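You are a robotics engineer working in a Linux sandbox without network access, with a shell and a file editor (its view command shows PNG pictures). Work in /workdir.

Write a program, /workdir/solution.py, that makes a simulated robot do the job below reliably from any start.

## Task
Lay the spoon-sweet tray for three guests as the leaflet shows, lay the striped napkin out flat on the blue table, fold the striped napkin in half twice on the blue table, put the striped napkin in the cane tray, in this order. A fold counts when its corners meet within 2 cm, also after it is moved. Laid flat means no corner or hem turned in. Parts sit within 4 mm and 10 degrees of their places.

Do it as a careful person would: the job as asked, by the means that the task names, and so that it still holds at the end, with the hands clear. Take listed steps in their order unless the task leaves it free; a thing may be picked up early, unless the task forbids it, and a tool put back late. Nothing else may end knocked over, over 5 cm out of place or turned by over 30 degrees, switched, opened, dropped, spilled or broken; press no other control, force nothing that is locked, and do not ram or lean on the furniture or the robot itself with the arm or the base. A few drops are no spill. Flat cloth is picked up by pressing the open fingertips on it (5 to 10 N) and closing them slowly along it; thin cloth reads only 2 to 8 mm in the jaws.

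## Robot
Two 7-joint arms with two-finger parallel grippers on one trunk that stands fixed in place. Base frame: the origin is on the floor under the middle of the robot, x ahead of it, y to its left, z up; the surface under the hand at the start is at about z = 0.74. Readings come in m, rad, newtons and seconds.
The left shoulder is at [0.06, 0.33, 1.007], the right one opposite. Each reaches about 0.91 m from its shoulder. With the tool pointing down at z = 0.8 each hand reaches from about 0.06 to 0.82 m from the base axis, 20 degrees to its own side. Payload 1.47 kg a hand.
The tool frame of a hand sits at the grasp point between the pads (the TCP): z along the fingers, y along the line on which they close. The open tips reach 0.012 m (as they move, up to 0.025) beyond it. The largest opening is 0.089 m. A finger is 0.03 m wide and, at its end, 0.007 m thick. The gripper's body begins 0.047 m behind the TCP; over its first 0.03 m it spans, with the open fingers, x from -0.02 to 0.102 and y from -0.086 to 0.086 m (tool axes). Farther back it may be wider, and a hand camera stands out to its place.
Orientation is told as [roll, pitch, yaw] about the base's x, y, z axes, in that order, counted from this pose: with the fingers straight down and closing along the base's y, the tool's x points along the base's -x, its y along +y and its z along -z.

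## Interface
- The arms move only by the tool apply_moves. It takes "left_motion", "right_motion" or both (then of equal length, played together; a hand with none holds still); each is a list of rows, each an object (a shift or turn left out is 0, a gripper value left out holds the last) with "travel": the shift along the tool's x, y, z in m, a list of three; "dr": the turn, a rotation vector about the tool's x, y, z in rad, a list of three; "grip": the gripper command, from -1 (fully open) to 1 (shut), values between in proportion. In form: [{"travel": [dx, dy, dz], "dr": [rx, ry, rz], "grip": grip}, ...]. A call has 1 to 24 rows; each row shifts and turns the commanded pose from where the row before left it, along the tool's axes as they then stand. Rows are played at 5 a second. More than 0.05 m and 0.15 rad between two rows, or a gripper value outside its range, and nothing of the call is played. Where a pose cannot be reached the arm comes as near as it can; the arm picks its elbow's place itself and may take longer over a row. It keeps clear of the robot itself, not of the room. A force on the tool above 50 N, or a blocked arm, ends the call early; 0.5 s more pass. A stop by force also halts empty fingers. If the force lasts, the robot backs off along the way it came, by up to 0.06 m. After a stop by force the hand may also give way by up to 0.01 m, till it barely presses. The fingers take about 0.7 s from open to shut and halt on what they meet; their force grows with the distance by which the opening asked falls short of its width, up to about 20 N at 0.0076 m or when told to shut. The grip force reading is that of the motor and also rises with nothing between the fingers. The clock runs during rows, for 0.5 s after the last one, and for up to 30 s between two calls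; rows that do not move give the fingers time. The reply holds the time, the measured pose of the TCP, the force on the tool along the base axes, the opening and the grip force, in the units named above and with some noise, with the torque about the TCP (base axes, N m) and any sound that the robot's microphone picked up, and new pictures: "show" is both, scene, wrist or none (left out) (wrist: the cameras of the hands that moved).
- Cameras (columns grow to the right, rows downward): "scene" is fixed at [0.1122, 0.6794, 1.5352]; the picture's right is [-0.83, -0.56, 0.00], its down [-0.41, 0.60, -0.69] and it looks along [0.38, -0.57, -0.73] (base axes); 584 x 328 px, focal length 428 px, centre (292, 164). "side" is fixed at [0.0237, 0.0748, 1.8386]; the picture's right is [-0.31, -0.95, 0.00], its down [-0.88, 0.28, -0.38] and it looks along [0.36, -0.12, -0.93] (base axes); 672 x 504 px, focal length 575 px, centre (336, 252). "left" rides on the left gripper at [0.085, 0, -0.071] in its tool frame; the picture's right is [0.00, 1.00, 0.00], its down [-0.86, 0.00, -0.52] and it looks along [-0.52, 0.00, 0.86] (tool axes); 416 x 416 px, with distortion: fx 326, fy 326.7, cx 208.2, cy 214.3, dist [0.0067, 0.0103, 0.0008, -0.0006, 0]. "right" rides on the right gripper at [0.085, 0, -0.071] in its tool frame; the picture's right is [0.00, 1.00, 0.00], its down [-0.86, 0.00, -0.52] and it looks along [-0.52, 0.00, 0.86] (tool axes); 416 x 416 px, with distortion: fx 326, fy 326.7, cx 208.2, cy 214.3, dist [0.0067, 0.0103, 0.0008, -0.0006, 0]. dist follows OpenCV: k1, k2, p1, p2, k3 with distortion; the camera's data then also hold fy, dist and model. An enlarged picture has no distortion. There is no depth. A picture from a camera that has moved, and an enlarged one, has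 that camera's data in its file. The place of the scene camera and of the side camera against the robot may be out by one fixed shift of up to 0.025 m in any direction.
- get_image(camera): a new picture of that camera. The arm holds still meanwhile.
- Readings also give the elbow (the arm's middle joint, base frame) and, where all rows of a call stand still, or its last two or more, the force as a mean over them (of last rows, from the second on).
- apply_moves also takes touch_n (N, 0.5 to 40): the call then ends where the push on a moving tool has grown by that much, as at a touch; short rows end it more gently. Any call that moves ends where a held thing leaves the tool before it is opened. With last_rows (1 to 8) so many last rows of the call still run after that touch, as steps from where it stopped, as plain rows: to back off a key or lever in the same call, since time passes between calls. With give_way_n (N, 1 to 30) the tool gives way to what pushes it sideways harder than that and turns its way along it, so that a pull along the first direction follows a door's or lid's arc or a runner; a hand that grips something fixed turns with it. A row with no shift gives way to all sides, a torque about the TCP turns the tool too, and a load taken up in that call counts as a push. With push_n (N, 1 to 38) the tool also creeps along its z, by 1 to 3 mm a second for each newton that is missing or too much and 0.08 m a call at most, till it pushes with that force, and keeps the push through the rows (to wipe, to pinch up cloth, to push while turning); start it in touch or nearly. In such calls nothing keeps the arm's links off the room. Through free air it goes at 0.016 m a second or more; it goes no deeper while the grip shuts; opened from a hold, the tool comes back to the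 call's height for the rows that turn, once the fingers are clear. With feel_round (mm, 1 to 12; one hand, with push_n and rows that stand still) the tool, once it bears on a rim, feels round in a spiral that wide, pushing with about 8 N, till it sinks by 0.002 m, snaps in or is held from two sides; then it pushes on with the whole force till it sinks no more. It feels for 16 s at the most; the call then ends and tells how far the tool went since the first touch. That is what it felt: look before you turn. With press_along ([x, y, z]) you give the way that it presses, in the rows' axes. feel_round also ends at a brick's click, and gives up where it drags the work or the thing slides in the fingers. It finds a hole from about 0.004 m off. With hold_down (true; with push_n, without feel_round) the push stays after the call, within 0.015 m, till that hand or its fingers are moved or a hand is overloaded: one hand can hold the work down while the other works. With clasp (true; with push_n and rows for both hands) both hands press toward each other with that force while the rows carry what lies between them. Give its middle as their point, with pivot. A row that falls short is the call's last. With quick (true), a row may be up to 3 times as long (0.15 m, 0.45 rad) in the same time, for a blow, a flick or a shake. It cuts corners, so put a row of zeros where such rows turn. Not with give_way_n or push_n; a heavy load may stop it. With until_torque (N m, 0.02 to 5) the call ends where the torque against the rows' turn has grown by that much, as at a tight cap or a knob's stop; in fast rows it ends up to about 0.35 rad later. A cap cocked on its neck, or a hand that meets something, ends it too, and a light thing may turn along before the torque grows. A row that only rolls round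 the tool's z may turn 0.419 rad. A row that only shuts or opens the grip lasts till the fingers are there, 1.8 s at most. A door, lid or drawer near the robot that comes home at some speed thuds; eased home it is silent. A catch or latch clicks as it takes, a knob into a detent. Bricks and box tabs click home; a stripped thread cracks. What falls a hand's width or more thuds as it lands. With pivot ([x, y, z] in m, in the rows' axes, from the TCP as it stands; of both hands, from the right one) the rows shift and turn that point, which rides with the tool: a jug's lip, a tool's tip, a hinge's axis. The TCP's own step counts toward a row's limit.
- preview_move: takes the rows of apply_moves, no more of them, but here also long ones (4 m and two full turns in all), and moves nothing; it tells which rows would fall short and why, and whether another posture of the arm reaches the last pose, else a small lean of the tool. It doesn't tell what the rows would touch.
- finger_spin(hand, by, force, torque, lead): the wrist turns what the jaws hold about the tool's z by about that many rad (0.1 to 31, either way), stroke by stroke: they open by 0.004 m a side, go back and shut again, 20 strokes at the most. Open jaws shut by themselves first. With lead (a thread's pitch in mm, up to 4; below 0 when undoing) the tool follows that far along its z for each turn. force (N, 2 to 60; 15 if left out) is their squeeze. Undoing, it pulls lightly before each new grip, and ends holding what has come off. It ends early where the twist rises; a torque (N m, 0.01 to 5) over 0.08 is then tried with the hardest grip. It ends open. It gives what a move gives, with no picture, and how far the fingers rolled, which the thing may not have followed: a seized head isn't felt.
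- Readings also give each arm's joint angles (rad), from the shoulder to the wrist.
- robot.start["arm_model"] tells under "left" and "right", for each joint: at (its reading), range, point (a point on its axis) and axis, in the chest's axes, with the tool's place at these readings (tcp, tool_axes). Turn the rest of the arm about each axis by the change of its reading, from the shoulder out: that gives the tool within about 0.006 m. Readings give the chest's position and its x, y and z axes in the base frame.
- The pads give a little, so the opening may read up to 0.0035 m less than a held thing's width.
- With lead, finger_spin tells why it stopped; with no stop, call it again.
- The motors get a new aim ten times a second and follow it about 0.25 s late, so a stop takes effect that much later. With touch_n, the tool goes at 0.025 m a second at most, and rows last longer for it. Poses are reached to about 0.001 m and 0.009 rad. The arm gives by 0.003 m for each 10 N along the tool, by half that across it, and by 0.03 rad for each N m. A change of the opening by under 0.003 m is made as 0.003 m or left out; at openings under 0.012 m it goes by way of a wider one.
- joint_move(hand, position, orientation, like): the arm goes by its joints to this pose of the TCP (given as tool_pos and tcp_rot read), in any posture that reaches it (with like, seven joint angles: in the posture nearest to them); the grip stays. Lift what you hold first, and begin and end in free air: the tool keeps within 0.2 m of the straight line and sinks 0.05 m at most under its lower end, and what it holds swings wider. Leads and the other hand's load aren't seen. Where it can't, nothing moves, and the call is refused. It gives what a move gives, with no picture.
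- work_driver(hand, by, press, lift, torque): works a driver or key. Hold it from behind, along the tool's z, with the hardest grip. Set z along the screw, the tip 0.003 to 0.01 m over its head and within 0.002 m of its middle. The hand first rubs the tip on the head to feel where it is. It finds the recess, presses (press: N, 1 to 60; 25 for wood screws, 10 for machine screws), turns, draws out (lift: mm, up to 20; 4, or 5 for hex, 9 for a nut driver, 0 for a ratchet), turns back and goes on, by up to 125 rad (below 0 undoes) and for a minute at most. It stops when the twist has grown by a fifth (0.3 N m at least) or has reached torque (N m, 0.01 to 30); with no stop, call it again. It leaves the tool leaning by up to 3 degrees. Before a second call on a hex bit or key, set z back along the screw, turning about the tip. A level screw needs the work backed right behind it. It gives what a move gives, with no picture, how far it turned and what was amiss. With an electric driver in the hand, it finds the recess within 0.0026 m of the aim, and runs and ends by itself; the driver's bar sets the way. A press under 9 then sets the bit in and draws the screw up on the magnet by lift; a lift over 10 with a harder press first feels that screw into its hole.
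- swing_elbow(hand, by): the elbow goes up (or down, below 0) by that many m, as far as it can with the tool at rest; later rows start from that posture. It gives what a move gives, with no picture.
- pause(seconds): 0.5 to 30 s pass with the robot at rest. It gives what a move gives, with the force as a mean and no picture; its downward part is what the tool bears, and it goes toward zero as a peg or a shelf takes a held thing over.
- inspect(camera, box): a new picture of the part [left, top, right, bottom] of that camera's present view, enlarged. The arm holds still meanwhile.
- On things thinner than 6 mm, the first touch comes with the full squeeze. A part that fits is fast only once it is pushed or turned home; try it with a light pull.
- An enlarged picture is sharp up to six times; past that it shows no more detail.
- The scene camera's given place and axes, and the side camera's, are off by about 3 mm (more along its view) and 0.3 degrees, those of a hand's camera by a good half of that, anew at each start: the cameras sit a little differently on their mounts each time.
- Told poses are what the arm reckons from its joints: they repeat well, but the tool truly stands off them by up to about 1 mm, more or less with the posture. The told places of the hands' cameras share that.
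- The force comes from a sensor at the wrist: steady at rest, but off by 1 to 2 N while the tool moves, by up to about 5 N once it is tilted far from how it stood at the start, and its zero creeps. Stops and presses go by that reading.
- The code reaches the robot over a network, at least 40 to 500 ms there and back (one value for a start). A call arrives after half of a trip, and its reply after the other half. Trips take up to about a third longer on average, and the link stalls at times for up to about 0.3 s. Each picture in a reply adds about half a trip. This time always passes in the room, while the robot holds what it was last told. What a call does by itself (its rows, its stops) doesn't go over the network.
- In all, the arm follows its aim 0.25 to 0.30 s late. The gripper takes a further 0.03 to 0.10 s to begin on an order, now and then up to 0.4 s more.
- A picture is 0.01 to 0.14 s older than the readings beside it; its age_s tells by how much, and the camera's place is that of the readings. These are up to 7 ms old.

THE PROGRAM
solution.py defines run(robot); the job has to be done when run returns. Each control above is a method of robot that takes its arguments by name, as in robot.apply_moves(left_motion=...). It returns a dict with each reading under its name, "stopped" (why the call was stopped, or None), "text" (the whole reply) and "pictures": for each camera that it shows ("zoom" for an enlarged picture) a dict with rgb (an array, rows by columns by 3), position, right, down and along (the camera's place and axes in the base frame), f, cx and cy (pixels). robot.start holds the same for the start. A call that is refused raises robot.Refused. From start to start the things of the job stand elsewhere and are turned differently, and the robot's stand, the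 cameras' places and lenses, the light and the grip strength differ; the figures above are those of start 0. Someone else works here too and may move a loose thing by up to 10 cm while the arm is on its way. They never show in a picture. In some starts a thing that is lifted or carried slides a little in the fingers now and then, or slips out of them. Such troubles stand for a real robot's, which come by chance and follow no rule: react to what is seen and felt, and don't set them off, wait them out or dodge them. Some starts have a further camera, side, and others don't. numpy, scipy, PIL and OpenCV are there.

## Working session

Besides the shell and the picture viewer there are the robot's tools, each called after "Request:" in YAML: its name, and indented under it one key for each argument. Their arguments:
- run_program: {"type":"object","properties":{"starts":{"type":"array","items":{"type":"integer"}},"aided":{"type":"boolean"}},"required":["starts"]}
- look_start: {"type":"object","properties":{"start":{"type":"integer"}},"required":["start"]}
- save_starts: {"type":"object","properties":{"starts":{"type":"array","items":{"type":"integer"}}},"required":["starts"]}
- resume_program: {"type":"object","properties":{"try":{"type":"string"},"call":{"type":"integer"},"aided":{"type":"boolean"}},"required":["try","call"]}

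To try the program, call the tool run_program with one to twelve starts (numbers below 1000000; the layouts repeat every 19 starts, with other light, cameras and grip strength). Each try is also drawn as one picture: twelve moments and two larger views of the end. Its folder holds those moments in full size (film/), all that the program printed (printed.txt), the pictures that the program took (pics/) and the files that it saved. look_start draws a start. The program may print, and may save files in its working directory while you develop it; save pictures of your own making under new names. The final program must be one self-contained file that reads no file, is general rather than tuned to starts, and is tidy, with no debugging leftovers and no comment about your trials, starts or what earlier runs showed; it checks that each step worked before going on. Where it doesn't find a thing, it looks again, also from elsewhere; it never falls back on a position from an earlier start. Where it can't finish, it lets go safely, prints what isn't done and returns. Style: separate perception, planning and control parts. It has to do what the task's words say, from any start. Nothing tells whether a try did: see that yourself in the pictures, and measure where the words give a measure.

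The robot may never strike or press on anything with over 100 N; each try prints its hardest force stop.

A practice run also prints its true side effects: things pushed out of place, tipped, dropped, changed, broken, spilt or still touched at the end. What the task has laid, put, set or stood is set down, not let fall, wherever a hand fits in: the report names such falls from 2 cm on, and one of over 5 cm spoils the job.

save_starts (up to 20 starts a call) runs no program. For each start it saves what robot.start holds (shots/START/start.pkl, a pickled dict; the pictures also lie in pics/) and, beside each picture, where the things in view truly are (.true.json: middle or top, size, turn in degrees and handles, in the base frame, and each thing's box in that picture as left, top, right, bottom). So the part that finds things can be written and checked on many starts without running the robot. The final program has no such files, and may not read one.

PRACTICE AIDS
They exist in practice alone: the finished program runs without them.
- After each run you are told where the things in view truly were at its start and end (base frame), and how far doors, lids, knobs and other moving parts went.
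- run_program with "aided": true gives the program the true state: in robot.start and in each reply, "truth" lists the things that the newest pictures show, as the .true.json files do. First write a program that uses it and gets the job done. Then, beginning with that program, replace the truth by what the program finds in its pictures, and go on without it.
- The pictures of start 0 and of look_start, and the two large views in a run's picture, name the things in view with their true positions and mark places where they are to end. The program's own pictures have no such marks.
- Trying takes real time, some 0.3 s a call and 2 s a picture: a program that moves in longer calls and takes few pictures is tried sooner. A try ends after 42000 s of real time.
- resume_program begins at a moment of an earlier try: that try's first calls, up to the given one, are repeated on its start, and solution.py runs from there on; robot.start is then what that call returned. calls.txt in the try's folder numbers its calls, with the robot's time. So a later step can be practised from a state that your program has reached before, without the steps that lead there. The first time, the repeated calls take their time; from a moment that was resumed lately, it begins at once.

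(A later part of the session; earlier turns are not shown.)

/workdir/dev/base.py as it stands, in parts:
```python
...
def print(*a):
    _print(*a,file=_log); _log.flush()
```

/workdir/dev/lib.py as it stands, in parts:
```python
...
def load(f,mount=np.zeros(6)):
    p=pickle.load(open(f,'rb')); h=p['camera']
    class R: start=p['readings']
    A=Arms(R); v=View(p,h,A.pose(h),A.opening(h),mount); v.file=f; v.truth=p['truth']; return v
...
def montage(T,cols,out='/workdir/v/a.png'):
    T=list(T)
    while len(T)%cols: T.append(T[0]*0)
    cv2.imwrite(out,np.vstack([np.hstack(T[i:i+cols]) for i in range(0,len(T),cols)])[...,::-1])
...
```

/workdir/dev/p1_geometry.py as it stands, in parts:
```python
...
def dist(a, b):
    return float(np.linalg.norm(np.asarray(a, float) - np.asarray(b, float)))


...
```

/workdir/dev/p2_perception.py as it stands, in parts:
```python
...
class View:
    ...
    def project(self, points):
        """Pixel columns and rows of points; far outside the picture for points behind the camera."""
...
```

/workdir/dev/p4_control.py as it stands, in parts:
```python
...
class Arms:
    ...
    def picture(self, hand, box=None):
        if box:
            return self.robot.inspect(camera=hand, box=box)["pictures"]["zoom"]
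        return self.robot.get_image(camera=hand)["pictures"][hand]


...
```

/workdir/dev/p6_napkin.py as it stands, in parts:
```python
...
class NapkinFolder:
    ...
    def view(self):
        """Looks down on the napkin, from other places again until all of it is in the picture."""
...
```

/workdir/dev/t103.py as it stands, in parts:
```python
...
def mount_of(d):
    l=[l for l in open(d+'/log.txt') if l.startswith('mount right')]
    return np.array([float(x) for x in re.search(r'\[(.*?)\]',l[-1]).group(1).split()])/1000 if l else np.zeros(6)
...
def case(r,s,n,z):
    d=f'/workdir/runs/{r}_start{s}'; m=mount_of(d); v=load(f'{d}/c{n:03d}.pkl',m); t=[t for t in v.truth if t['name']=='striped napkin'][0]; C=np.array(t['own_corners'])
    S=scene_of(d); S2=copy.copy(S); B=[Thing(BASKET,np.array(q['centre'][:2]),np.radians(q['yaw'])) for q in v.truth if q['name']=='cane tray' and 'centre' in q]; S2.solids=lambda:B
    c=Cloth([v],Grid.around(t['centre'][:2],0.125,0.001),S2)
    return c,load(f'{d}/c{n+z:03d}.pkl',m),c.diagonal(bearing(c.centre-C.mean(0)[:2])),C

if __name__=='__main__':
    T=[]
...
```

Request:
run_program:
  starts: [323,331,335,358,372,345,330,370,371,362,365,366]
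  aided: true

```text
start 323: the program ran to its end; ended at 1614 s after 675 calls; force stops 0; side effects: none; picture: runs/079_start323/film.png
truly, at the start (base frame, m): serving tray middle [0.536, 0.117, 0.761], turned -98.0 degrees; guest glass middle [0.41, 0.405, 0.778], turned 129.0 degrees; sweet dish middle [0.271, 0.227, 0.756], turned 111.0 degrees; sweet fork middle [0.344, 0.09, 0.8], turned -78.0 degrees; guest glass middle [0.54, 0.428, 0.778], turned 31.0 degrees; sweet dish middle [0.361, 0.3, 0.756], turned -75.0 degrees; sweet fork middle [0.349, 0.066, 0.8], turned -78.0 degrees; guest glass middle [0.496, 0.326, 0.778], turned 56.0 degrees; sweet dish middle [0.449, -0.097, 0.756], turned -111.0 degrees; sweet fork middle [0.359, 0.044, 0.8], turned -78.0 degrees; fig sweet jar middle [0.374, 0.199, 0.774], turned 131.0 degrees; striped napkin middle [0.468, -0.205, 0.755], its own corners [[0.357, -0.154, 0.741], [0.399, -0.19, 0.741], [0.548, -0.212, 0.741], [0.526, -0.111, 0.742]], 32% lying open; blue table top [0.605, -0.05, 0.74], turned 90.0 degrees; cane tray top [0.466, -0.45, 0.745], turned 128.0 degrees; fork block middle [0.352, 0.067, 0.757], turned -78.0 degrees; cane tray middle [0.466, -0.45, 0.751], turned -52.0 degrees
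truly, at the end (base frame, m): serving tray middle [0.536, 0.117, 0.761], turned -98.0 degrees; guest glass middle [0.41, 0.405, 0.778], turned 129.0 degrees; sweet dish middle [0.271, 0.227, 0.756], turned 111.0 degrees; sweet fork middle [0.344, 0.09, 0.8], turned -78.0 degrees; guest glass middle [0.54, 0.428, 0.778], turned 31.0 degrees; sweet dish middle [0.361, 0.3, 0.756], turned -75.0 degrees; sweet fork middle [0.349, 0.066, 0.8], turned -78.0 degrees; guest glass middle [0.496, 0.326, 0.778], turned 56.0 degrees; sweet dish middle [0.449, -0.097, 0.756], turned -111.0 degrees; sweet fork middle [0.359, 0.044, 0.8], turned -78.0 degrees; fig sweet jar middle [0.374, 0.199, 0.774], turned 131.0 degrees; striped napkin middle [0.466, -0.452, 0.749], its own corners [[0.45, -0.547, 0.746], [0.46, -0.54, 0.752], [0.462, -0.543, 0.746], [0.465, -0.542, 0.748]], 27% lying open; blue table top [0.605, -0.05, 0.74], turned 90.0 degrees; cane tray top [0.465, -0.449, 0.745], turned 127.0 degrees; cane tray middle [0.465, -0.449, 0.751], turned -53.0 degrees

start 331: the program ran to its end; ended at 1370 s after 616 calls; force stops 0; side effects: none; picture: runs/079_start331/film.png
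truly, at the start (base frame, m): serving tray middle [0.651, 0.208, 0.761], turned 82.0 degrees; guest glass middle [0.498, 0.275, 0.778], turned -64.0 degrees; sweet dish middle [0.383, 0.398, 0.756], turned -40.0 degrees; sweet fork middle [0.391, 0.26, 0.8], turned -105.0 degrees; guest glass middle [0.53, 0.426, 0.778], turned 120.0 degrees; sweet dish middle [0.522, 0.55, 0.756], turned -108.0 degrees; sweet fork middle [0.385, 0.236, 0.8], turned -105.0 degrees; guest glass middle [0.625, 0.441, 0.778], turned -11.0 degrees; sweet dish middle [0.485, 0.098, 0.756], turned -71.0 degrees; sweet fork middle [0.384, 0.212, 0.8], turned -105.0 degrees; fig sweet jar middle [0.729, 0.46, 0.774], turned -23.0 degrees; striped napkin middle [0.568, -0.094, 0.754], its own corners [[0.496, 0.002, 0.741], [0.505, -0.051, 0.741], [0.653, -0.157, 0.741], [0.675, -0.054, 0.741]], 32% lying open; blue table top [0.705, 0.1, 0.74], turned 90.0 degrees; cane tray top [0.46, -0.329, 0.745], turned 80.0 degrees; fork block middle [0.388, 0.236, 0.757], turned -105.0 degrees; cane tray middle [0.46, -0.329, 0.751], turned -100.0 degrees
truly, at the end (base frame, m): serving tray middle [0.651, 0.208, 0.761], turned 82.0 degrees; guest glass middle [0.498, 0.275, 0.778], turned -64.0 degrees; sweet dish middle [0.383, 0.398, 0.756], turned -40.0 degrees; sweet fork middle [0.391, 0.26, 0.8], turned -105.0 degrees; guest glass middle [0.53, 0.426, 0.778], turned 120.0 degrees; sweet dish middle [0.522, 0.55, 0.756], turned -108.0 degrees; sweet fork middle [0.385, 0.236, 0.8], turned -105.0 degrees; guest glass middle [0.625, 0.441, 0.778], turned -11.0 degrees; sweet dish middle [0.485, 0.098, 0.756], turned -71.0 degrees; sweet fork middle [0.384, 0.212, 0.8], turned -105.0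 degrees; fig sweet jar middle [0.729, 0.46, 0.774], turned -23.0 degrees; striped napkin middle [0.398, -0.078, 0.746], its own corners [[0.353, 0.107, 0.741], [0.465, -0.065, 0.741], [0.364, -0.263, 0.743], [0.506, -0.053, 0.75]], 45% lying open; blue table top [0.705, 0.1, 0.74], turned 90.0 degrees; cane tray top [0.46, -0.328, 0.745], turned 81.0 degrees
Not done: the napkin is not laid flat, folded and stowed (time).

start 335: the program ran to its end; ended at 1345 s after 547 calls; force stops 0; side effects: none; picture: runs/079_start335/film.png
truly, at the start (base frame, m): serving tray middle [0.576, 0.188, 0.761], turned -91.0 degrees; guest glass middle [0.485, 0.5, 0.778], turned 63.0 degrees; sweet dish middle [0.655, 0.618, 0.756], turned 164.0 degrees; sweet fork middle [0.331, 0.151, 0.8], turned -97.0 degrees; guest glass middle [0.347, 0.513, 0.778], turned -124.0 degrees; sweet dish middle [0.445, 0.378, 0.756], turned -93.0 degrees; sweet fork middle [0.328, 0.127, 0.8], turned -97.0 degrees; guest glass middle [0.449, 0.246, 0.778], turned 61.0 degrees; sweet dish middle [0.355, 0.366, 0.756], turned 163.0 degrees; sweet fork middle [0.33, 0.103, 0.8], turned -97.0 degrees; fig sweet jar middle [0.441, 0.144, 0.774], turned -108.0 degrees; striped napkin middle [0.508, -0.041, 0.756], its own corners [[0.399, 0.0, 0.741], [0.44, -0.036, 0.741], [0.592, -0.049, 0.741], [0.527, 0.047, 0.769]], 33% lying open; blue table top [0.655, 0.1, 0.74], turned 90.0 degrees; cane tray top [0.416, -0.315, 0.745], turned 100.0 degrees; fork block middle [0.331, 0.127, 0.757], turned -97.0 degrees; cane tray middle [0.416, -0.315, 0.751], turned -80.0 degrees
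truly, at the end (base frame, m): serving tray middle [0.576, 0.188, 0.761], turned -91.0 degrees; guest glass middle [0.485, 0.5, 0.778], turned 63.0 degrees; sweet dish middle [0.655, 0.618, 0.756], turned 164.0 degrees; sweet fork middle [0.331, 0.151, 0.8], turned -97.0 degrees; guest glass middle [0.347, 0.513, 0.778], turned -124.0 degrees; sweet dish middle [0.445, 0.378, 0.756], turned -93.0 degrees; sweet fork middle [0.328, 0.127, 0.8], turned -97.0 degrees; guest glass middle [0.449, 0.246, 0.778], turned 61.0 degrees; sweet dish middle [0.355, 0.366, 0.756], turned 163.0 degrees; sweet fork middle [0.33, 0.103, 0.8], turned -97.0 degrees; fig sweet jar middle [0.441, 0.144, 0.774], turned -108.0 degrees; striped napkin middle [0.464, -0.13, 0.743], its own corners [[0.6, -0.243, 0.745], [0.346, -0.231, 0.747], [0.307, -0.038, 0.742], [0.547, -0.011, 0.741]], 77% lying open; blue table top [0.655, 0.1, 0.74], turned 90.0 degrees; cane tray top [0.415, -0.317, 0.745], turned 99.0 degrees
Not done: the napkin is not laid flat, folded and stowed (time).

start 358: the program ran to its end; ended at 1203 s after 520 calls; force stops 0; side effects: none; picture: runs/079_start358/film.png
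truly, at the start (base frame, m): serving tray middle [0.589, 0.185, 0.761], turned -93.0 degrees; guest glass middle [0.452, 0.305, 0.778], turned 138.0 degrees; sweet dish middle [0.389, 0.423, 0.756], turned 8.0 degrees; sweet fork middle [0.329, 0.05, 0.8], turned -51.0 degrees; guest glass middle [0.692, 0.42, 0.778], turned 90.0 degrees; sweet dish middle [0.332, 0.333, 0.756], turned -60.0 degrees; sweet fork middle [0.344, 0.031, 0.8], turned -51.0 degrees; guest glass middle [0.484, 0.424, 0.778], turned -129.0 degrees; sweet dish middle [0.37, 0.182, 0.756], turned -125.0 degrees; sweet fork middle [0.364, 0.016, 0.8], turned -51.0 degrees; fig sweet jar middle [0.46, 0.071, 0.774], turned 23.0 degrees; striped napkin middle [0.529, -0.149, 0.756], its own corners [[0.44, -0.086, 0.741], [0.468, -0.131, 0.741], [0.629, -0.192, 0.741], [0.577, -0.061, 0.741]], 31% lying open; blue table top [0.655, 0.05, 0.74], turned 90.0 degrees; cane tray top [0.509, -0.385, 0.745], turned 120.0 degrees; fork block middle [0.346, 0.033, 0.757], turned -51.0 degrees; cane tray middle [0.509, -0.385, 0.751], turned -60.0 degrees
truly, at the end (base frame, m): serving tray middle [0.589, 0.185, 0.761], turned -93.0 degrees; guest glass middle [0.452, 0.305, 0.778], turned 138.0 degrees; sweet dish middle [0.389, 0.423, 0.756], turned 8.0 degrees; sweet fork middle [0.329, 0.05, 0.8], turned -51.0 degrees; guest glass middle [0.692, 0.42, 0.778], turned 90.0 degrees; sweet dish middle [0.332, 0.333, 0.756], turned -60.0 degrees; sweet fork middle [0.344, 0.031, 0.8], turned -51.0 degrees; guest glass middle [0.484, 0.424, 0.778], turned -129.0 degrees; sweet dish middle [0.37, 0.182, 0.756], turned -125.0 degrees; sweet fork middle [0.364, 0.016, 0.8], turned -51.0 degrees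; fig sweet jar middle [0.46, 0.071, 0.774], turned 23.0 degrees; striped napkin middle [0.507, -0.393, 0.748], its own corners [[0.482, -0.482, 0.748], [0.478, -0.479, 0.749], [0.485, -0.48, 0.752], [0.489, -0.481, 0.746]], 27% lying open; blue table top [0.655, 0.05, 0.74], turned 90.0 degrees; cane tray top [0.509, -0.385, 0.745], turned 120.0 degrees

start 372: the program ran to its end; ended at 1421 s after 635 calls; force stops 0; side effects: none; picture: runs/079_start372/film.png
truly, at the start (base frame, m): serving tray middle [0.482, 0.072, 0.761], turned 94.0 degrees; guest glass middle [0.336, 0.218, 0.778], turned 171.0 degrees; sweet dish middle [0.223, 0.32, 0.756], turned 101.0 degrees; sweet fork middle [0.287, -0.017, 0.8], turned -121.0 degrees; guest glass middle [0.441, 0.291, 0.778], turned -178.0 degrees; sweet dish middle [0.2, 0.152, 0.756], turned 153.0 degrees; sweet fork middle [0.275, -0.037, 0.8], turned -121.0 degrees; guest glass middle [0.612, 0.31, 0.778], turned 138.0 degrees; sweet dish middle [0.249, -0.154, 0.756], turned 73.0 degrees; sweet fork middle [0.267, -0.061, 0.8], turned -121.0 degrees; fig sweet jar middle [0.335, 0.07, 0.774], turned -103.0 degrees; striped napkin middle [0.431, -0.24, 0.755], its own corners [[0.339, -0.176, 0.741], [0.362, -0.22, 0.741], [0.525, -0.277, 0.741], [0.466, -0.127, 0.741]], 35% lying open; blue table top [0.555, -0.1, 0.74], turned 90.0 degrees; cane tray top [0.342, -0.549, 0.745], turned 101.0 degrees; fork block middle [0.277, -0.039, 0.757], turned -121.0 degrees; leaflet middle [0.734, 0.01, 0.873], turned -100.0 degrees
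truly, at the end (base frame, m): serving tray middle [0.482, 0.072, 0.761], turned 94.0 degrees; guest glass middle [0.336, 0.218, 0.778], turned 171.0 degrees; sweet dish middle [0.223, 0.32, 0.756], turned 101.0 degrees; sweet fork middle [0.287, -0.014, 0.8], turned -121.0 degrees; guest glass middle [0.441, 0.291, 0.778], turned -178.0 degrees; sweet dish middle [0.2, 0.152, 0.756], turned 153.0 degrees; sweet fork middle [0.274, -0.037, 0.8], turned -121.0 degrees; guest glass middle [0.612, 0.31, 0.778], turned 138.0 degrees; sweet dish middle [0.249, -0.154, 0.756], turned 73.0 degrees; sweet fork middle [0.262, -0.057, 0.8], turned -121.0 degrees; fig sweet jar middle [0.335, 0.07, 0.774], turned -103.0 degrees; striped napkin middle [0.339, -0.558, 0.748], its own corners [[0.288, -0.633, 0.749], [0.293, -0.63, 0.752], [0.28, -0.629, 0.752], [0.287, -0.635, 0.751]], 27% lying open; blue table top [0.555, -0.1, 0.74], turned 90.0 degrees; cane tray top [0.343, -0.55, 0.745], turned 101.0 degrees; cane tray middle [0.343, -0.55, 0.751], turned -79.0 degrees

start 345: the program ran to its end; ended at 1506 s after 616 calls; force stops 0; side effects: none; picture: runs/079_start345/film.png
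truly, at the start (base frame, m): serving tray middle [0.547, 0.307, 0.761], turned 179.0 degrees; guest glass middle [0.61, 0.614, 0.778], turned 96.0 degrees; sweet dish middle [0.35, 0.435, 0.756], turned -75.0 degrees; sweet fork middle [0.354, 0.165, 0.8], turned -88.0 degrees; guest glass middle [0.473, 0.483, 0.778], turned -132.0 degrees; sweet dish middle [0.442, 0.066, 0.756], turned 164.0 degrees; sweet fork middle [0.355, 0.141, 0.8], turned -88.0 degrees; guest glass middle [0.467, 0.592, 0.778], turned 16.0 degrees; sweet dish middle [0.344, 0.267, 0.756], turned 86.0 degrees; sweet fork middle [0.362, 0.117, 0.8], turned -88.0 degrees; fig sweet jar middle [0.541, 0.13, 0.774], turned 20.0 degrees; striped napkin middle [0.555, -0.143, 0.757], its own corners [[0.453, -0.093, 0.741], [0.492, -0.126, 0.74], [0.652, -0.17, 0.741], [0.611, -0.056, 0.744]], 31% lying open; blue table top [0.655, 0.05, 0.74], turned 90.0 degrees; cane tray top [0.518, -0.403, 0.745], turned 58.0 degrees; fork block middle [0.358, 0.141, 0.757], turned -88.0 degrees; cane tray middle [0.518, -0.403, 0.751], turned -122.0 degrees
truly, at the end (base frame, m): serving tray middle [0.547, 0.307, 0.761], turned 179.0 degrees; guest glass middle [0.61, 0.614, 0.778], turned 96.0 degrees; sweet dish middle [0.35, 0.435, 0.756], turned -75.0 degrees; sweet fork middle [0.354, 0.165, 0.8], turned -88.0 degrees; guest glass middle [0.473, 0.483, 0.778], turned -132.0 degrees; sweet dish middle [0.442, 0.066, 0.756], turned 164.0 degrees; sweet fork middle [0.355, 0.141, 0.8], turned -88.0 degrees; guest glass middle [0.467, 0.592, 0.778], turned 16.0 degrees; sweet dish middle [0.344, 0.267, 0.756], turned 86.0 degrees; sweet fork middle [0.362, 0.117, 0.8], turned -88.0 degrees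; fig sweet jar middle [0.541, 0.13, 0.774], turned 20.0 degrees; striped napkin middle [0.522, -0.41, 0.749], its own corners [[0.539, -0.5, 0.746], [0.538, -0.5, 0.754], [0.547, -0.495, 0.754], [0.545, -0.498, 0.746]], 27% lying open; blue table top [0.655, 0.05, 0.74], turned 90.0 degrees; cane tray top [0.518, -0.402, 0.745], turned 58.0 degrees

start 330: the program ran to its end; ended at 1546 s after 561 calls; force stops 0; side effects: none; picture: runs/079_start330/film.png
truly, at the start (base frame, m): serving tray middle [0.59, 0.126, 0.761], turned -176.0 degrees; guest glass middle [0.709, 0.383, 0.778], turned 109.0 degrees; sweet dish middle [0.377, 0.187, 0.756], turned -134.0 degrees; sweet fork middle [0.383, 0.074, 0.8], turned -92.0 degrees; guest glass middle [0.629, 0.423, 0.778], turned 74.0 degrees; sweet dish middle [0.421, 0.288, 0.756], turned -155.0 degrees; sweet fork middle [0.382, 0.05, 0.8], turned -92.0 degrees; guest glass middle [0.513, 0.367, 0.778], turned 163.0 degrees; sweet dish middle [0.415, 0.507, 0.756], turned -98.0 degrees; sweet fork middle [0.387, 0.026, 0.8], turned -92.0 degrees; fig sweet jar middle [0.395, -0.078, 0.774], turned 93.0 degrees; striped napkin middle [0.574, -0.196, 0.755], its own corners [[0.484, -0.122, 0.743], [0.498, -0.165, 0.741], [0.663, -0.242, 0.741], [0.672, -0.146, 0.741]], 31% lying open; blue table top [0.705, 0.0, 0.74], turned 90.0 degrees; cane tray top [0.516, -0.434, 0.745], turned 68.0 degrees; fork block middle [0.385, 0.05, 0.757], turned -92.0 degrees; cane tray middle [0.516, -0.434, 0.751], turned -112.0 degrees
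truly, at the end (base frame, m): serving tray middle [0.59, 0.126, 0.761], turned -176.0 degrees; guest glass middle [0.709, 0.383, 0.778], turned 109.0 degrees; sweet dish middle [0.377, 0.187, 0.756], turned -134.0 degrees; sweet fork middle [0.383, 0.074, 0.8], turned -92.0 degrees; guest glass middle [0.629, 0.423, 0.778], turned 74.0 degrees; sweet dish middle [0.421, 0.288, 0.756], turned -155.0 degrees; sweet fork middle [0.382, 0.05, 0.8], turned -92.0 degrees; guest glass middle [0.513, 0.367, 0.778], turned 163.0 degrees; sweet dish middle [0.415, 0.507, 0.756], turned -98.0 degrees; sweet fork middle [0.387, 0.026, 0.8], turned -92.0 degrees; fig sweet jar middle [0.395, -0.078, 0.774], turned 93.0 degrees; striped napkin middle [0.509, -0.437, 0.748], its own corners [[0.426, -0.474, 0.748], [0.426, -0.475, 0.75], [0.429, -0.476, 0.752], [0.434, -0.481, 0.754]], 27% lying open; blue table top [0.705, 0.0, 0.74], turned 90.0 degrees; cane tray top [0.516, -0.435, 0.745], turned 69.0 degrees

start 370: the program ran to its end; ended at 1296 s after 512 calls; force stops 0; side effects: none; picture: runs/079_start370/film.png
truly, at the start (base frame, m): serving tray middle [0.475, 0.11, 0.761], turned 83.0 degrees; guest glass middle [0.462, 0.503, 0.778], turned -168.0 degrees; sweet dish middle [0.505, 0.406, 0.756], turned -30.0 degrees; sweet fork middle [0.335, 0.031, 0.8], turned -97.0 degrees; guest glass middle [0.293, 0.155, 0.778], turned 68.0 degrees; sweet dish middle [0.29, 0.471, 0.756], turned 27.0 degrees; sweet fork middle [0.333, 0.007, 0.8], turned -97.0 degrees; guest glass middle [0.613, 0.295, 0.778], turned -95.0 degrees; sweet dish middle [0.257, 0.045, 0.756], turned -92.0 degrees; sweet fork middle [0.335, -0.017, 0.8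], turned -97.0 degrees; fig sweet jar middle [0.344, 0.361, 0.774], turned -122.0 degrees; striped napkin middle [0.466, -0.163, 0.755], its own corners [[0.364, -0.108, 0.741], [0.402, -0.15, 0.741], [0.569, -0.194, 0.741], [0.53, -0.083, 0.741]], 31% lying open; blue table top [0.555, 0.0, 0.74], turned 90.0 degrees; cane tray top [0.455, -0.472, 0.745], turned 126.0 degrees; fork block middle [0.335, 0.007, 0.757], turned -97.0 degrees; cane tray middle [0.455, -0.472, 0.751], turned -54.0 degrees
truly, at the end (base frame, m): serving tray middle [0.475, 0.11, 0.761], turned 83.0 degrees; guest glass middle [0.462, 0.503, 0.778], turned -168.0 degrees; sweet dish middle [0.505, 0.406, 0.756], turned -30.0 degrees; sweet fork middle [0.335, 0.031, 0.8], turned -97.0 degrees; guest glass middle [0.293, 0.155, 0.778], turned 68.0 degrees; sweet dish middle [0.29, 0.471, 0.756], turned 27.0 degrees; sweet fork middle [0.333, 0.007, 0.8], turned -97.0 degrees; guest glass middle [0.613, 0.295, 0.778], turned -95.0 degrees; sweet dish middle [0.257, 0.045, 0.756], turned -92.0 degrees; sweet fork middle [0.335, -0.017, 0.8], turned -97.0 degrees; fig sweet jar middle [0.344, 0.361, 0.774], turned -122.0 degrees; striped napkin middle [0.415, -0.272, 0.744], its own corners [[0.24, -0.203, 0.741], [0.355, -0.412, 0.747], [0.569, -0.368, 0.741], [0.486, -0.119, 0.741]], 84% lying open; blue table top [0.555, 0.0, 0.74], turned 90.0 degrees; cane tray top [0.454, -0.471, 0.745], turned 126.0 degrees; cane tray middle [0.454, -0.471, 0.751], turned -54.0 degrees
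Not done: the napkin is not laid flat, folded and stowed (time).

start 371: the program ran to its end; ended at 1208 s after 502 calls; force stops 1, the hardest at 70 N; side effects: none; picture: runs/079_start371/film.png
truly, at the start (base frame, m): serving tray middle [0.49, 0.172, 0.761], turned 93.0 degrees; guest glass middle [0.345, 0.267, 0.778], turned -20.0 degrees; sweet dish middle [0.253, 0.487, 0.756], turned -87.0 degrees; sweet fork middle [0.326, 0.16, 0.8], turned -77.0 degrees; guest glass middle [0.366, 0.458, 0.778], turned -129.0 degrees; sweet dish middle [0.245, 0.258, 0.756], turned 72.0 degrees; sweet fork middle [0.332, 0.136, 0.8], turned -77.0 degrees; guest glass middle [0.669, 0.42, 0.778], turned 86.0 degrees; sweet dish middle [0.242, -0.049, 0.756], turned 64.0 degrees; sweet fork middle [0.342, 0.114, 0.8], turned -77.0 degrees; fig sweet jar middle [0.339, -0.063, 0.774], turned 80.0 degrees; striped napkin middle [0.462, -0.177, 0.755], its own corners [[0.355, -0.131, 0.741], [0.386, -0.174, 0.741], [0.557, -0.199, 0.741], [0.511, -0.081, 0.741]], 32% lying open; blue table top [0.555, 0.0, 0.74], turned 90.0 degrees; fork block middle [0.334, 0.137, 0.757], turned -77.0 degrees; leaflet middle [0.756, 0.09, 0.873], turned -87.0 degrees; cane tray middle [0.312, -0.42, 0.751], turned -95.0 degrees
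truly, at the end (base frame, m): serving tray middle [0.49, 0.172, 0.761], turned 93.0 degrees; guest glass middle [0.345, 0.267, 0.778], turned -20.0 degrees; sweet dish middle [0.253, 0.487, 0.756], turned -87.0 degrees; sweet fork middle [0.326, 0.16, 0.8], turned -77.0 degrees; guest glass middle [0.366, 0.458, 0.778], turned -129.0 degrees; sweet dish middle [0.245, 0.258, 0.756], turned 72.0 degrees; sweet fork middle [0.332, 0.136, 0.8], turned -77.0 degrees; guest glass middle [0.669, 0.42, 0.778], turned 86.0 degrees; sweet dish middle [0.242, -0.049, 0.756], turned 64.0 degrees; sweet fork middle [0.342, 0.114, 0.8], turned -77.0 degrees; fig sweet jar middle [0.351, -0.052, 0.774], turned 81.0 degrees; striped napkin middle [0.532, -0.196, 0.75], its own corners [[0.441, -0.087, 0.742], [0.445, -0.081, 0.75], [0.533, -0.276, 0.741], [0.586, -0.256, 0.741]], 33% lying open; blue table top [0.555, 0.0, 0.74], turned 90.0 degrees; cane tray top [0.311, -0.42, 0.745], turned 84.0 degrees; cane tray middle [0.311, -0.42, 0.751], turned -96.0 degrees
Not done: the napkin is not laid flat, folded and stowed (time).

start 362: the program ran to its end; ended at 1405 s after 581 calls; force stops 0; side effects: none; picture: runs/079_start362/film.png
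truly, at the start (base frame, m): serving tray middle [0.639, 0.168, 0.761], turned -98.0 degrees; guest glass middle [0.553, 0.379, 0.778], turned 1.0 degrees; sweet dish middle [0.465, 0.143, 0.756], turned -66.0 degrees; sweet fork middle [0.371, 0.148, 0.8], turned -94.0 degrees; guest glass middle [0.655, 0.409, 0.778], turned 173.0 degrees; sweet dish middle [0.732, 0.514, 0.756], turned -83.0 degrees; sweet fork middle [0.369, 0.124, 0.8], turned -94.0 degrees; guest glass middle [0.408, 0.442, 0.778], turned 123.0 degrees; sweet dish middle [0.44, 0.342, 0.756], turned 71.0 degrees; sweet fork middle [0.373, 0.099, 0.8], turned -94.0 degrees; fig sweet jar middle [0.42, -0.049, 0.774], turned -66.0 degrees; striped napkin middle [0.553, -0.135, 0.755], its own corners [[0.462, -0.07, 0.741], [0.481, -0.1, 0.741], [0.651, -0.175, 0.741], [0.624, -0.059, 0.741]], 31% lying open; blue table top [0.705, 0.05, 0.74], turned 90.0 degrees; cane tray top [0.606, -0.383, 0.745], turned 85.0 degrees; fork block middle [0.372, 0.123, 0.757], turned -94.0 degrees; cane tray middle [0.606, -0.383, 0.751], turned -95.0 degrees
truly, at the end (base frame, m): serving tray middle [0.639, 0.168, 0.761], turned -98.0 degrees; guest glass middle [0.553, 0.379, 0.778], turned 1.0 degrees; sweet dish middle [0.465, 0.143, 0.756], turned -66.0 degrees; sweet fork middle [0.371, 0.148, 0.8], turned -94.0 degrees; guest glass middle [0.655, 0.409, 0.778], turned 173.0 degrees; sweet dish middle [0.732, 0.514, 0.756], turned -83.0 degrees; sweet fork middle [0.369, 0.124, 0.8], turned -94.0 degrees; guest glass middle [0.408, 0.442, 0.778], turned 123.0 degrees; sweet dish middle [0.44, 0.342, 0.756], turned 71.0 degrees; sweet fork middle [0.373, 0.099, 0.8], turned -94.0 degrees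; fig sweet jar middle [0.42, -0.049, 0.774], turned -66.0 degrees; striped napkin middle [0.567, -0.156, 0.745], its own corners [[0.567, -0.283, 0.741], [0.579, -0.271, 0.741], [0.447, -0.066, 0.744], [0.469, -0.061, 0.762]], 46% lying open; blue table top [0.705, 0.05, 0.74], turned 90.0 degrees; cane tray top [0.609, -0.383, 0.745], turned 85.0 degrees
Not done: the napkin is not laid flat, folded and stowed (time).

start 365: the program ran to its end; ended at 1454 s after 617 calls; force stops 0; side effects: none; picture: runs/079_start365/film.png
truly, at the start (base frame, m): serving tray middle [0.659, 0.161, 0.761], turned -85.0 degrees; guest glass middle [0.589, 0.51, 0.778], turned -46.0 degrees; sweet dish middle [0.456, 0.215, 0.756], turned 45.0 degrees; sweet fork middle [0.368, 0.094, 0.8], turned -90.0 degrees; guest glass middle [0.738, 0.478, 0.778], turned 169.0 degrees; sweet dish middle [0.434, -0.114, 0.756], turned -166.0 degrees; sweet fork middle [0.368, 0.07, 0.8], turned -90.0 degrees; guest glass middle [0.579, 0.387, 0.778], turned 10.0 degrees; sweet dish middle [0.524, 0.105, 0.756], turned -177.0 degrees; sweet fork middle [0.374, 0.046, 0.8], turned -90.0 degrees; fig sweet jar middle [0.443, 0.466, 0.774], turned 85.0 degrees; striped napkin middle [0.571, -0.184, 0.756], its own corners [[0.468, -0.134, 0.742], [0.498, -0.182, 0.741], [0.658, -0.188, 0.741], [0.639, -0.1, 0.741]], 30% lying open; blue table top [0.705, 0.0, 0.74], turned 90.0 degrees; cane tray top [0.579, -0.453, 0.745], turned 126.0 degrees; fork block middle [0.371, 0.07, 0.757], turned -90.0 degrees
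truly, at the end (base frame, m): serving tray middle [0.659, 0.161, 0.761], turned -85.0 degrees; guest glass middle [0.589, 0.51, 0.778], turned -46.0 degrees; sweet dish middle [0.456, 0.215, 0.756], turned 45.0 degrees; sweet fork middle [0.368, 0.094, 0.8], turned -90.0 degrees; guest glass middle [0.738, 0.478, 0.778], turned 169.0 degrees; sweet dish middle [0.434, -0.114, 0.756], turned -166.0 degrees; sweet fork middle [0.368, 0.07, 0.8], turned -90.0 degrees; guest glass middle [0.579, 0.387, 0.778], turned 10.0 degrees; sweet dish middle [0.524, 0.105, 0.756], turned -177.0 degrees; sweet fork middle [0.374, 0.046, 0.8], turned -90.0 degrees; fig sweet jar middle [0.443, 0.466, 0.774], turned 85.0 degrees; striped napkin middle [0.58, -0.455, 0.749], its own corners [[0.567, -0.543, 0.748], [0.561, -0.545, 0.746], [0.563, -0.547, 0.754], [0.57, -0.543, 0.746]], 27% lying open; cane tray top [0.58, -0.452, 0.745], turned 126.0 degrees

start 366: the program ran to its end; ended at 1235 s after 483 calls; force stops 0; side effects: none; picture: runs/079_start366/film.png
truly, at the start (base frame, m): serving tray middle [0.5, 0.161, 0.761], turned -88.0 degrees; guest glass middle [0.548, 0.362, 0.778], turned 13.0 degrees; sweet dish middle [0.247, 0.571, 0.756], turned -149.0 degrees; sweet fork middle [0.229, 0.097, 0.8], turned -84.0 degrees; guest glass middle [0.446, 0.391, 0.778], turned -71.0 degrees; sweet dish middle [0.266, 0.238, 0.756], turned 27.0 degrees; sweet fork middle [0.232, 0.073, 0.8], turned -84.0 degrees; guest glass middle [0.665, 0.523, 0.778], turned -148.0 degrees; sweet dish middle [0.356, 0.393, 0.756], turned -42.0 degrees; sweet fork middle [0.239, 0.05, 0.8], turned -84.0 degrees; fig sweet jar middle [0.368, 0.093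, 0.774], turned 10.0 degrees; striped napkin middle [0.443, -0.072, 0.755], its own corners [[0.349, -0.006, 0.741], [0.369, -0.031, 0.741], [0.537, -0.113, 0.741], [0.535, -0.006, 0.741]], 31% lying open; blue table top [0.555, 0.05, 0.74], turned 90.0 degrees; cane tray top [0.367, -0.377, 0.745], turned 111.0 degrees; fork block middle [0.234, 0.073, 0.757], turned -84.0 degrees; leaflet middle [0.787, 0.086, 0.873], turned -90.0 degrees
truly, at the end (base frame, m): serving tray middle [0.5, 0.161, 0.761], turned -88.0 degrees; guest glass middle [0.548, 0.362, 0.778], turned 13.0 degrees; sweet dish middle [0.247, 0.571, 0.756], turned -149.0 degrees; sweet fork middle [0.229, 0.097, 0.8], turned -84.0 degrees; guest glass middle [0.446, 0.391, 0.778], turned -71.0 degrees; sweet dish middle [0.266, 0.238, 0.756], turned 27.0 degrees; sweet fork middle [0.232, 0.073, 0.8], turned -84.0 degrees; guest glass middle [0.665, 0.523, 0.778], turned -148.0 degrees; sweet dish middle [0.356, 0.393, 0.756], turned -42.0 degrees; sweet fork middle [0.239, 0.05, 0.8], turned -84.0 degrees; fig sweet jar middle [0.368, 0.093, 0.774], turned 10.0 degrees; striped napkin middle [0.365, -0.385, 0.748], its own corners [[0.325, -0.47, 0.749], [0.327, -0.466, 0.749], [0.327, -0.467, 0.75], [0.335, -0.468, 0.751]], 26% lying open; blue table top [0.555, 0.05, 0.74], turned 90.0 degrees; cane tray top [0.367, -0.378, 0.745], turned 111.0 degrees; cane tray middle [0.367, -0.378, 0.751], turned -69.0 degrees
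```

```bash
cd /workdir/dev; cp old/final_078.py ../solution.py; python3 s.py '079*'; grep -h "^CLOSE" ../runs/079*/log.txt | cut -c1-45 | awk '{print $2,$6}' | tr '\n' ';'
```

```text
323 L0 TRAY-DONE#28@0m .35 t .42 S .90 S 1.02(d8) w 1.02(d6) 
   FOLD#106@12m [124:141x282 d6 e3,10] > [133:142x282 d21 e10,18] > [142:141x283 d18 e10,17] sc2.0 [152:144x145 d5 E15] w .27 ALL-DONE#207@21m > <#214 again> .27 t .39 t .38 > .38 S .81 S .99(d13) w .99(d7) S .97(d6) S 1.03(d4) 
   FOLD#331@37m [347:139x283 d4 e6,8] > [357:140x283 d16 e5,8] sc2.0 [368:145x148 d7 E14] w .28 ALL-DONE#423@44m > <#430 again> .28 t .47 <#456 the jaws missed it> .46 S .54 S .98(d15) S 1.02(d9) w 1.02(d3) 
   FOLD#520@55m [539:140x284 d5 e4,7] > [548:141x280 d16 e7,8] sc2.0 [558:144x149 d5 E17] w .28 > .25 .25 sc3.2 STOW85 laid True 651 E16 NAPKIN-DONE#674@67m
330 L7 TRAY-DONE#27@0m .32 t .35 > .35 S .44 S 1.01(d7) w 1.01(d5) 
   FOLD#117@16m [132:143x281 d5 e7,7] > [143:141x279 d18 e6,7] > [152:142x278 d17 e6,7] sc1.9 [162:142x145 d5 E10] ALL-DONE#186@23m > <#194 again> .27 t .46 S .47 S .91 > .85 S .95(d30) S .93 > .76 S .95(d16) w .95(d9) w .74 S .95(d10) S .99(d7) w 1.00(d6) S 1.02(d5) 
   FOLD#393@52m [409:142x285 d5 e6,8] > [418:142x282 d16 e7,9] > [429:143x281 d17 e7,9] sc1.9 [440:142x146 d6 E14] w .28 > .25 .25 sc3.3 STOW22 laid True 533 E12 NAPKIN-DONE#559@65m
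331 L8 TRAY-DONE#27@0m .34 t .47 S .88 S 1.04(d8) w 1.04(d8) S 1.02(d8) FLIP .61 S 1.05(d4) 
   FOLD#160@18m [178:142x281 d5 e2,12] > [188:142x279 d42 e2,12] sc2.0 [198:141x144 d7 E13] w .27 > .27 t .42 S .93 S 1.02(d28) w 1.03(d23) w 1.03(d23) FLIP .58 S .70 S .71 > .70 S .72 S 1.03(d20) w 1.03(d7) w 1.03(d7) S 1.04(d7) w 1.04(d5) 
   FOLD#471@49m [489:142x282 d3 e4,6] > [499:142x279 d41 e6,10] sc2.0 [511:145x146 d8 E17] w .27 > .27 t .37 S <#614 TROUBLE time>
335 L12 TRAY-DONE#27@0m .35 t .45 S .83 S .98(d22) w .99(d26) w .95(d14) S 1.03(d16) w 1.02(d15) FLIP .63 S 1.02(d13) w 1.01(d14) S 1.03(d8) w 1.04(d6) 
   FOLD#212@24m [228:140x284 d3 e4,7] > [238:141x280 d37 e4,9] sc2.5 [250:142x145 d5 E9] ALL-DONE#274@30m > <#282 again> .28 t .41 S .75 S .99(d12) w .99(d8) w .99(d8) S 1.00(d9) w 1.01(d6) 
   FOLD#372@43m [388:142x287 d5 e12,14] > [398:141x281 d39 e12,14] sc1.9 [409:143x145 d4 E10] > [443:144x144 d5 E11] t .40 S .91 > .83 S .92 S .97(d26) S <#545 TROUBLE time>
345 L3 TRAY-DONE#28@0m .33 t .45 S .75 S 1.00(d10) w 1.01(d9) w 1.01(d4) 
   FOLD#117@13m [134:141x286 d4 e7,13] > [145:141x280 d27 e6,13] sc2.2 [156:142x145 d2 E17] w .27 ALL-DONE#211@21m > <#220 again> .27 t .39 S .43 S .46 S .87 S .92 S 1.03(d15) w 1.03(d7) 
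   FOLD#331@40m [347:141x284 d5 e2,6] > [357:141x281 d31 e3,5] sc2.2 [368:142x145 d2 E12] ALL-DONE#392@45m > <#401 again> .27 t .45 S .94(d19) S 1.01(d15) w 1.02(d4) 
   FOLD#463@53m [479:140x283 d8 e2,4] > [489:140x281 d22 e3,4] sc2.2 [499:143x144 d5 E13] w .28 > .25 .25 sc3.2 STOW50 laid True 592 E12 NAPKIN-DONE#615@64m
358 L16 TRAY-DONE#28@0m .34 t .44 S .53 S .98(d9) w .99(d7) S 1.00(d6) S 1.04(d4) 
   FOLD#143@17m [159:140x285 d4 e4,7] > [169:141x282 d26 e7,7] sc2.4 [180:142x146 d4 E10] > [215:142x147 d4 E11] t .31 t .38 <#252 the jaws missed it> .39 S .57 S .94(d7) S 1.00(d4) S 1.00(d5) S .98(d7) S .98(d7) S 1.01(d5) S 1.01(d8) w 1.02(d4) 
   FOLD#405@47m [421:139x282 d4 e6,7] > [431:140x280 d30 e6,7] sc2.0 [441:144x144 d7 E9] > [475:142x144 d14 E9] > [484:143x145 d16 E10] sc3.3 STOW48 laid True 498 E12 NAPKIN-DONE#519@57m
362 L1 TRAY-DONE#28@0m .33 t .35 S .33 > .34 t .36 t .38 S .47 S .68 S .90 > .84 S 1.03(d14) w 1.03(d10) w 1.03(d11) w 1.03(d7) w 1.03(d7) S 1.05(d9) w 1.04(d6) 
   FOLD#257@33m [273:142x285 d5 e6,14] > [283:147x274 d19 e6,16] > [292:150x272 d17 e6,16] sc1.9 [304:142x147 d7 E21] w .27 ALL-DONE#359@41m > <#366 again> .27 t .39 S .99(d7) S .99(d5) S 1.05(d7) w 1.05(d6) 
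   FOLD#443@50m [459:142x284 d3 e6,9] > [469:141x280 d28 e6,23] sc1.9 [480:143x145 d4 E31] w .27 > .27 t .39 S <#580 TROUBLE time>
365 L4 TRAY-DONE#27@0m .32 t .32 t .29 t .48 S .45 > .49 S .94(d28) S .95(d27) S .91 S 1.00(d20) w 1.00(d6) S .98(d10) S 1.04(d5) 
   FOLD#233@31m [248:140x284 d4 e6,13] > [258:140x282 d19 e7,13] sc2.1 [270:143x146 d5 E13] w .28 ALL-DONE#325@37m > <#332 again> .28 t .33 > .32 S .71 S .98(d13) S .99(d13) w 1.01(d11) w 1.01(d10) w 1.02(d7) w 1.03(d7) S 1.01(d7) S .97(d7) S 1.04(d5) 
   FOLD#498@55m [513:141x284 d3 e7,11] > [523:141x280 d16 e7,14] sc2.1 [534:144x146 d4 E11] > [568:142x146 d13 E19] [581:142x146 d13 E19] sc3.3 STOW29 laid True 595 E12 NAPKIN-DONE#616@65m
366 L5 TRAY-DONE#27@0m .34 t .39 <#79 the jaws missed it> .42 S .79 S .92 > .74 S .90 S .97(d9) S 1.05(d5) 
   FOLD#186@24m [202:141x282 d7 e2,2] > [214:142x283 d27 e3,6] sc2.0 [225:141x143 d3 E13] w .27 ALL-DONE#276@32m > <#283 again> .27 t .38 S .42 S .41 S .87 S 1.04(d4) 
   FOLD#370@47m [388:141x281 d3 e5,5] > [401:141x281 d28 e5,6] sc2.0 [412:142x146 d6 E9] > [446:144x145 d14 E12] sc3.2 STOW88 laid True 460 E9 NAPKIN-DONE#481@57m
370 L9 TRAY-DONE#28@0m .33 t .36 > .40 S .46 <#101 the jaws missed it> .46 <#116 the jaws missed it> .46 > .46 S .84 S .95(d49) S .89 S .96(d7) S 1.02(d3) 
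   FOLD#220@29m [236:141x284 d4 e8,10] > [248:140x283 d18 e9,10] > [257:140x283 d16 e10,10] sc1.9 [268:143x143 d8 E11] ALL-DONE#292@36m > <#299 again> .27 t .44 S .49 S .75 S 1.03(d13) w 1.02(d13) FLIP .62 S 1.01(d11) w 1.01(d10) S .99(d14) S 1.04(d11) w 1.03(d11) FLIP .62 S <#511 TROUBLE time>
371 L10 TRAY-DONE#27@0m .34 t .38 S .42 S .78 > .77 S .98(d9) w .98(d6) S 1.03(d4) 
   FOLD#152@19m [170:140x283 d4 e6,9] > [183:140x280 d16 e6,16] > [192:139x281 d14 e6,14] sc2.4 [203:142x144 d9 E16] w .27 ALL-DONE#258@28m > <#265 again> .27 t .44 t <#290 the jaws missed it> .44 t .38 <#315 the jaws missed it> .39 t .58 S .72 > .72 S 1.03(d5) 
   FOLD#374@43m [390:141x288 d8 e10,27] [392:141x289 d9 e10,27] S .48 <#420 the jaws missed it> .48 t .42 S .33 t .33 S <#501 TROUBLE time>
372 L11 TRAY-DONE#28@0m .37 t .42 > .43 S .80 S .91 > .88 S 1.02(d23) w 1.03(d19) w 1.03(d20) FLIP .63 S 1.04(d16) w 1.04(d8) w 1.04(d6) 
   FOLD#208@22m [224:141x283 d7 e2,15] > [235:140x281 d17 e2,21] sc2.8 [245:142x144 d6 E20] w .27 ALL-DONE#300@29m > <#307 again> .27 t .49 S .79 S 1.01(d11) w 1.02(d7) w 1.02(d7) S .50 S .49 S .92 S .86 S 1.04(d10) w 1.04(d7) w 1.04(d7) 
   FOLD#486@50m [502:142x282 d4 e4,7] > [513:142x282 d19 e2,8] sc2.4 [524:143x145 d5 E13] w .27 > .25 > .24 sc3.2 STOW82 laid True 612 E13 NAPKIN-DONE#633@61m
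twice E15;wiped E15;twice E14;wiped E15;twice E17;wiped E16;tray E16;twice E10;twice E14;wiped E9;tray E12;twice E13;wiped E15;twice E17;wiped E16;twice E9;twice E10;twice E17;wiped E16;twice E12;twice E13;wiped E11;tray E12;twice E10;twice E9;tray E12;twice E21;wiped E18;twice E31;wiped E26;twice E13;wiped E12;twice E11;tray E12;twice E13;wiped E11;twice E9;tray E9;twice E11;twice E16;wiped E14;twice E20;wiped E15;twice E13;wiped E11;tray E13;
```

```bash
cd /workdir/runs/079_start371; grep -n -i "stopped\|above\|force\|block" log.txt | cut -c1-260 | head; grep -n "70" calls.txt | head -5 | cut -c1-200
```

```text
28:survey [('serving tray', array([0.4888, 0.1717]), np.float64(1.62), np.float64(1.0)), ('cane tray', array([ 0.3079, -0.4204]), np.float64(1.48), np.float64(1.0)), ('leaflet', array([0.7575, 0.09  ]), np.float64(0.04), np.float64(1.0)), ('fork block', array(
361:  #286 t655/1950 work_jaws<pinch_up<spread R P(0.2963 -0.1152 h0.0314 y2.44 l0.01,0.01) F[-0.1,0.3,0.6] w0.0044 g0 stopped in row 9 (right hand): the force on the tool passed its limit at 70
70:70 152.8 s apply_moves
76:76 170.4 s apply_moves
170:170 421.7 s get_image
270:270 617.3 s apply_moves
305:305 702.4 s apply_moves
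```

```bash
cd /workdir/runs/079_start371; sed -n 350,368p log.txt | cut -c1-230; cd ..; grep -l "passed its limit" 07[2-9]*/log.txt 06[3-7]*/log.txt | while read f; do echo $f; grep "passed its limit" $f | cut -c1-230; done
```

```text
SNAP view 279 share 0.44 box [135 293] d 50 T 0.41 [16, 257, 36, 251, 270, 239] z [1 4 1 2]
EDGE Tip(0.280 -0.110 t1.4 l0.38) Tip(0.454 -0.328 t1.5 l0.11) 1.3702 -0.0179 best 1.3702
EDGE Tip(0.280 -0.129 t0.5 l0.50) Tip(0.454 -0.328 t1.5 l0.11) 1.2936 -0.0171 best 1.3702
EDGE Tip(0.280 -0.110 t1.4 l0.38) Tip(0.546 -0.262 t1.5 l0.26) -0.4362 -0.0051 best 1.3702
TUG Tip(0.280 -0.110 t1.4 l0.38) Line(0.319 -0.294 y3.09 s0.000 h0.025) -0.0051
  #280 t647/1925 travel<come_over<pinch_up R P(0.2962 -0.1151 h0.0737 y2.44 l0.00,0.00) F[0.1,0.2,0.6] w0.0376 g0
  #281 pic right look<come_over<pinch_up [[0.28,-0.112,0.741],[0.282,-0.128,0.744],[0.449,-0.323,0.741],[0.459,-0.288,0.742]] 0.41
  #282 t648/1927 come_over<pinch_up<spread R P(0.2952 -0.1159 h0.0424 y2.44 l0.00,0.00) F[-0.1,0.5,0.6] w0.0376 g0
  #283 t650/1931 touch_down<work_jaws<pinch_up R P(0.2961 -0.1159 h0.0360 y2.44 l0.01,0.01) F[-0.5,0.0,0.4] w0.0376 g0 touch
  #284 t650/1935 touch_down<work_jaws<pinch_up R P(0.2964 -0.1152 h0.0364 y2.44 l0.00,0.01) F[-0.1,0.6,1.3] w0.0376 g0 touch
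  #285 t652/1938 touch_down<work_jaws<pinch_up R P(0.2957 -0.1164 h0.0361 y2.44 l0.00,0.00) F[-0.2,0.5,0.0] w0.0376 g0 touch
  #286 t655/1950 work_jaws<pinch_up<spread R P(0.2963 -0.1152 h0.0314 y2.44 l0.01,0.01) F[-0.1,0.3,0.6] w0.0044 g0 stopped in row 9 (right hand): the force on the tool passed its limit at 70
  #287 t656/1956 set_opening<pinch_up<spread R P(0.2981 -0.1139 h0.0310 y2.44 l0.02,0.02) F[-2.5,-1.0,8.4] w0.0000 g18
PINCH r0.0 -0.0051 Style(opening=0.038, push=6, cover=0.55, inset=0.0, turn=0.0)
  #288 t657/1960 touch_down<work_jaws<undo_pinches R P(0.2975 -0.1143 h0.0309 y2.44 l0.02,0.02) F[-0.2,0.3,0.2] w0.0000 g19 touch
  #289 t664/1998 work_jaws<undo_pinches<pinch_up R P(0.2976 -0.1147 h0.0279 y2.43 l0.01,0.01) F[-0.3,-0.4,3.1] w0.0381 g0
  #290 t666/2001 rise<undo_pinches<pinch_up R P(0.2966 -0.1152 h0.0977 y2.43 l0.01,0.01) F[0.0,0.5,0.2] w0.0381 g0
SETBACK the jaws missed it
  #291 t666/2002 travel<view<_timed_view R P(0.2966 -0.1143 h0.1076 y2.44 l0.01,0.01) F[0.0,0.4,0.2] w0.0381 g0
079_start371/log.txt
  #286 t655/1950 work_jaws<pinch_up<spread R P(0.2963 -0.1152 h0.0314 y2.44 l0.01,0.01) F[-0.1,0.3,0.6] w0.0044 g0 stopped in row 9 (right hand): the force on the tool passed its limit at 70
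065_start283/log.txt
  #392 t836/1016 travel<hover_over<pick L P(0.8576 0.3159 h0.2116 y3.15 l0.55,0.00) F[-0.3,0.5,-0.1] w0.0636 g0 stopped in row 22 (left hand): the force on the tool passed its limit at 88
067_start307/log.txt
  #853 t1471/1811 touch_down<work_jaws<undo_pinches L P(0.3847 0.0455 h0.0476 y4.87 l0.01,-0.01) F[-1.7,1.7,4.4] w0.0019 g28 stopped in row 2 (left hand): the force on the tool passed its limit at 56 
```

```bash
cd /workdir/dev; cat > t113.py <<'EOF'
# close-ups of run 079
import re
from lib import *
from t103 import mount_of
class St: pass
def states(pat='079*'):
    out=[]
    for d in sorted(glob.glob('/workdir/runs/'+pat)):
        m=mount_of(d)
        for l in open(d+'/log.txt'):
            w=l.split()
            if w[0]=='SNAP' and w[1]=='view': top=int(w[2])
            if w[0]=='SMOOTH': sm=' '.join(w[2:])
            if w[0]=='CLOSE':
                s=St(); s.d,s.tag,s.xy,s.inward,s.top,s.sm,s.m=d,w[1],np.array([float(w[2]),float(w[3])]),float(w[4]),top,sm,m; s.V={}
                for a in w[6:]:
                    k=re.match(r'(\d+)\((.*)\)',a)
                    if k: s.V[k[2]]=int(k[1])
                s.view=lambda k,s=s: load(f'{s.d}/c{s.V[k]:03d}.pkl',s.m) if k in s.V else None
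                s.C=np.array([t for t in s.view(next(iter(s.V))).truth if t['name']=='striped napkin'][0]['own_corners']); s.E=1000*max(dist(a,b) for a in s.C for b in s.C)
                s.name='%s %s%d E%.0f'%(d[-3:],s.tag[:2],top,s.E); out.append(s)
    return out
def tile(s,k,size=250,dots=True):
    v=s.view(k)
    if v is None: return np.zeros((size,size,3),np.uint8)
    im=v.picture['rgb']; f=size/im.shape[0]; im=cv2.resize(im,(size,size),interpolation=cv2.INTER_AREA)
    if dots:
        for q in (v.project(s.C)+.5)*f: cv2.circle(im,tuple(q.astype(int).tolist()),1,(0,170,0),-1)
    cv2.putText(im,s.name+' '+k,(4,14),0,.42,(0,0,160),1); return im
if __name__=='__main__':
    S=[s for s in states() if s.tag!='tray']; S.sort(key=lambda s:-s.E); print(S[0].V.keys(),S[0].view('0.0,0.1').picture['rgb'].shape)
    montage([tile(s,k) for s in (S[0],S[2],S[3],S[5],S[6],S[7],S[-1]) for k in ('0.0,0.1','0.0,0.9','0.8,0.9','0.0,1.3','0.8,1.3','3.1,1.3','2.4,1.3')],7)
EOF
python3 t113.py
```

```text
dict_keys(['0.0,0.1', '0.0,0.5', '0.0,0.9', '0.8,0.9', '0.8,1.3', '0.0,1.3', '-0.6,0.9', '-2.4,1.3', '3.1,1.3', '2.4,1.3']) (416, 416, 3)
```

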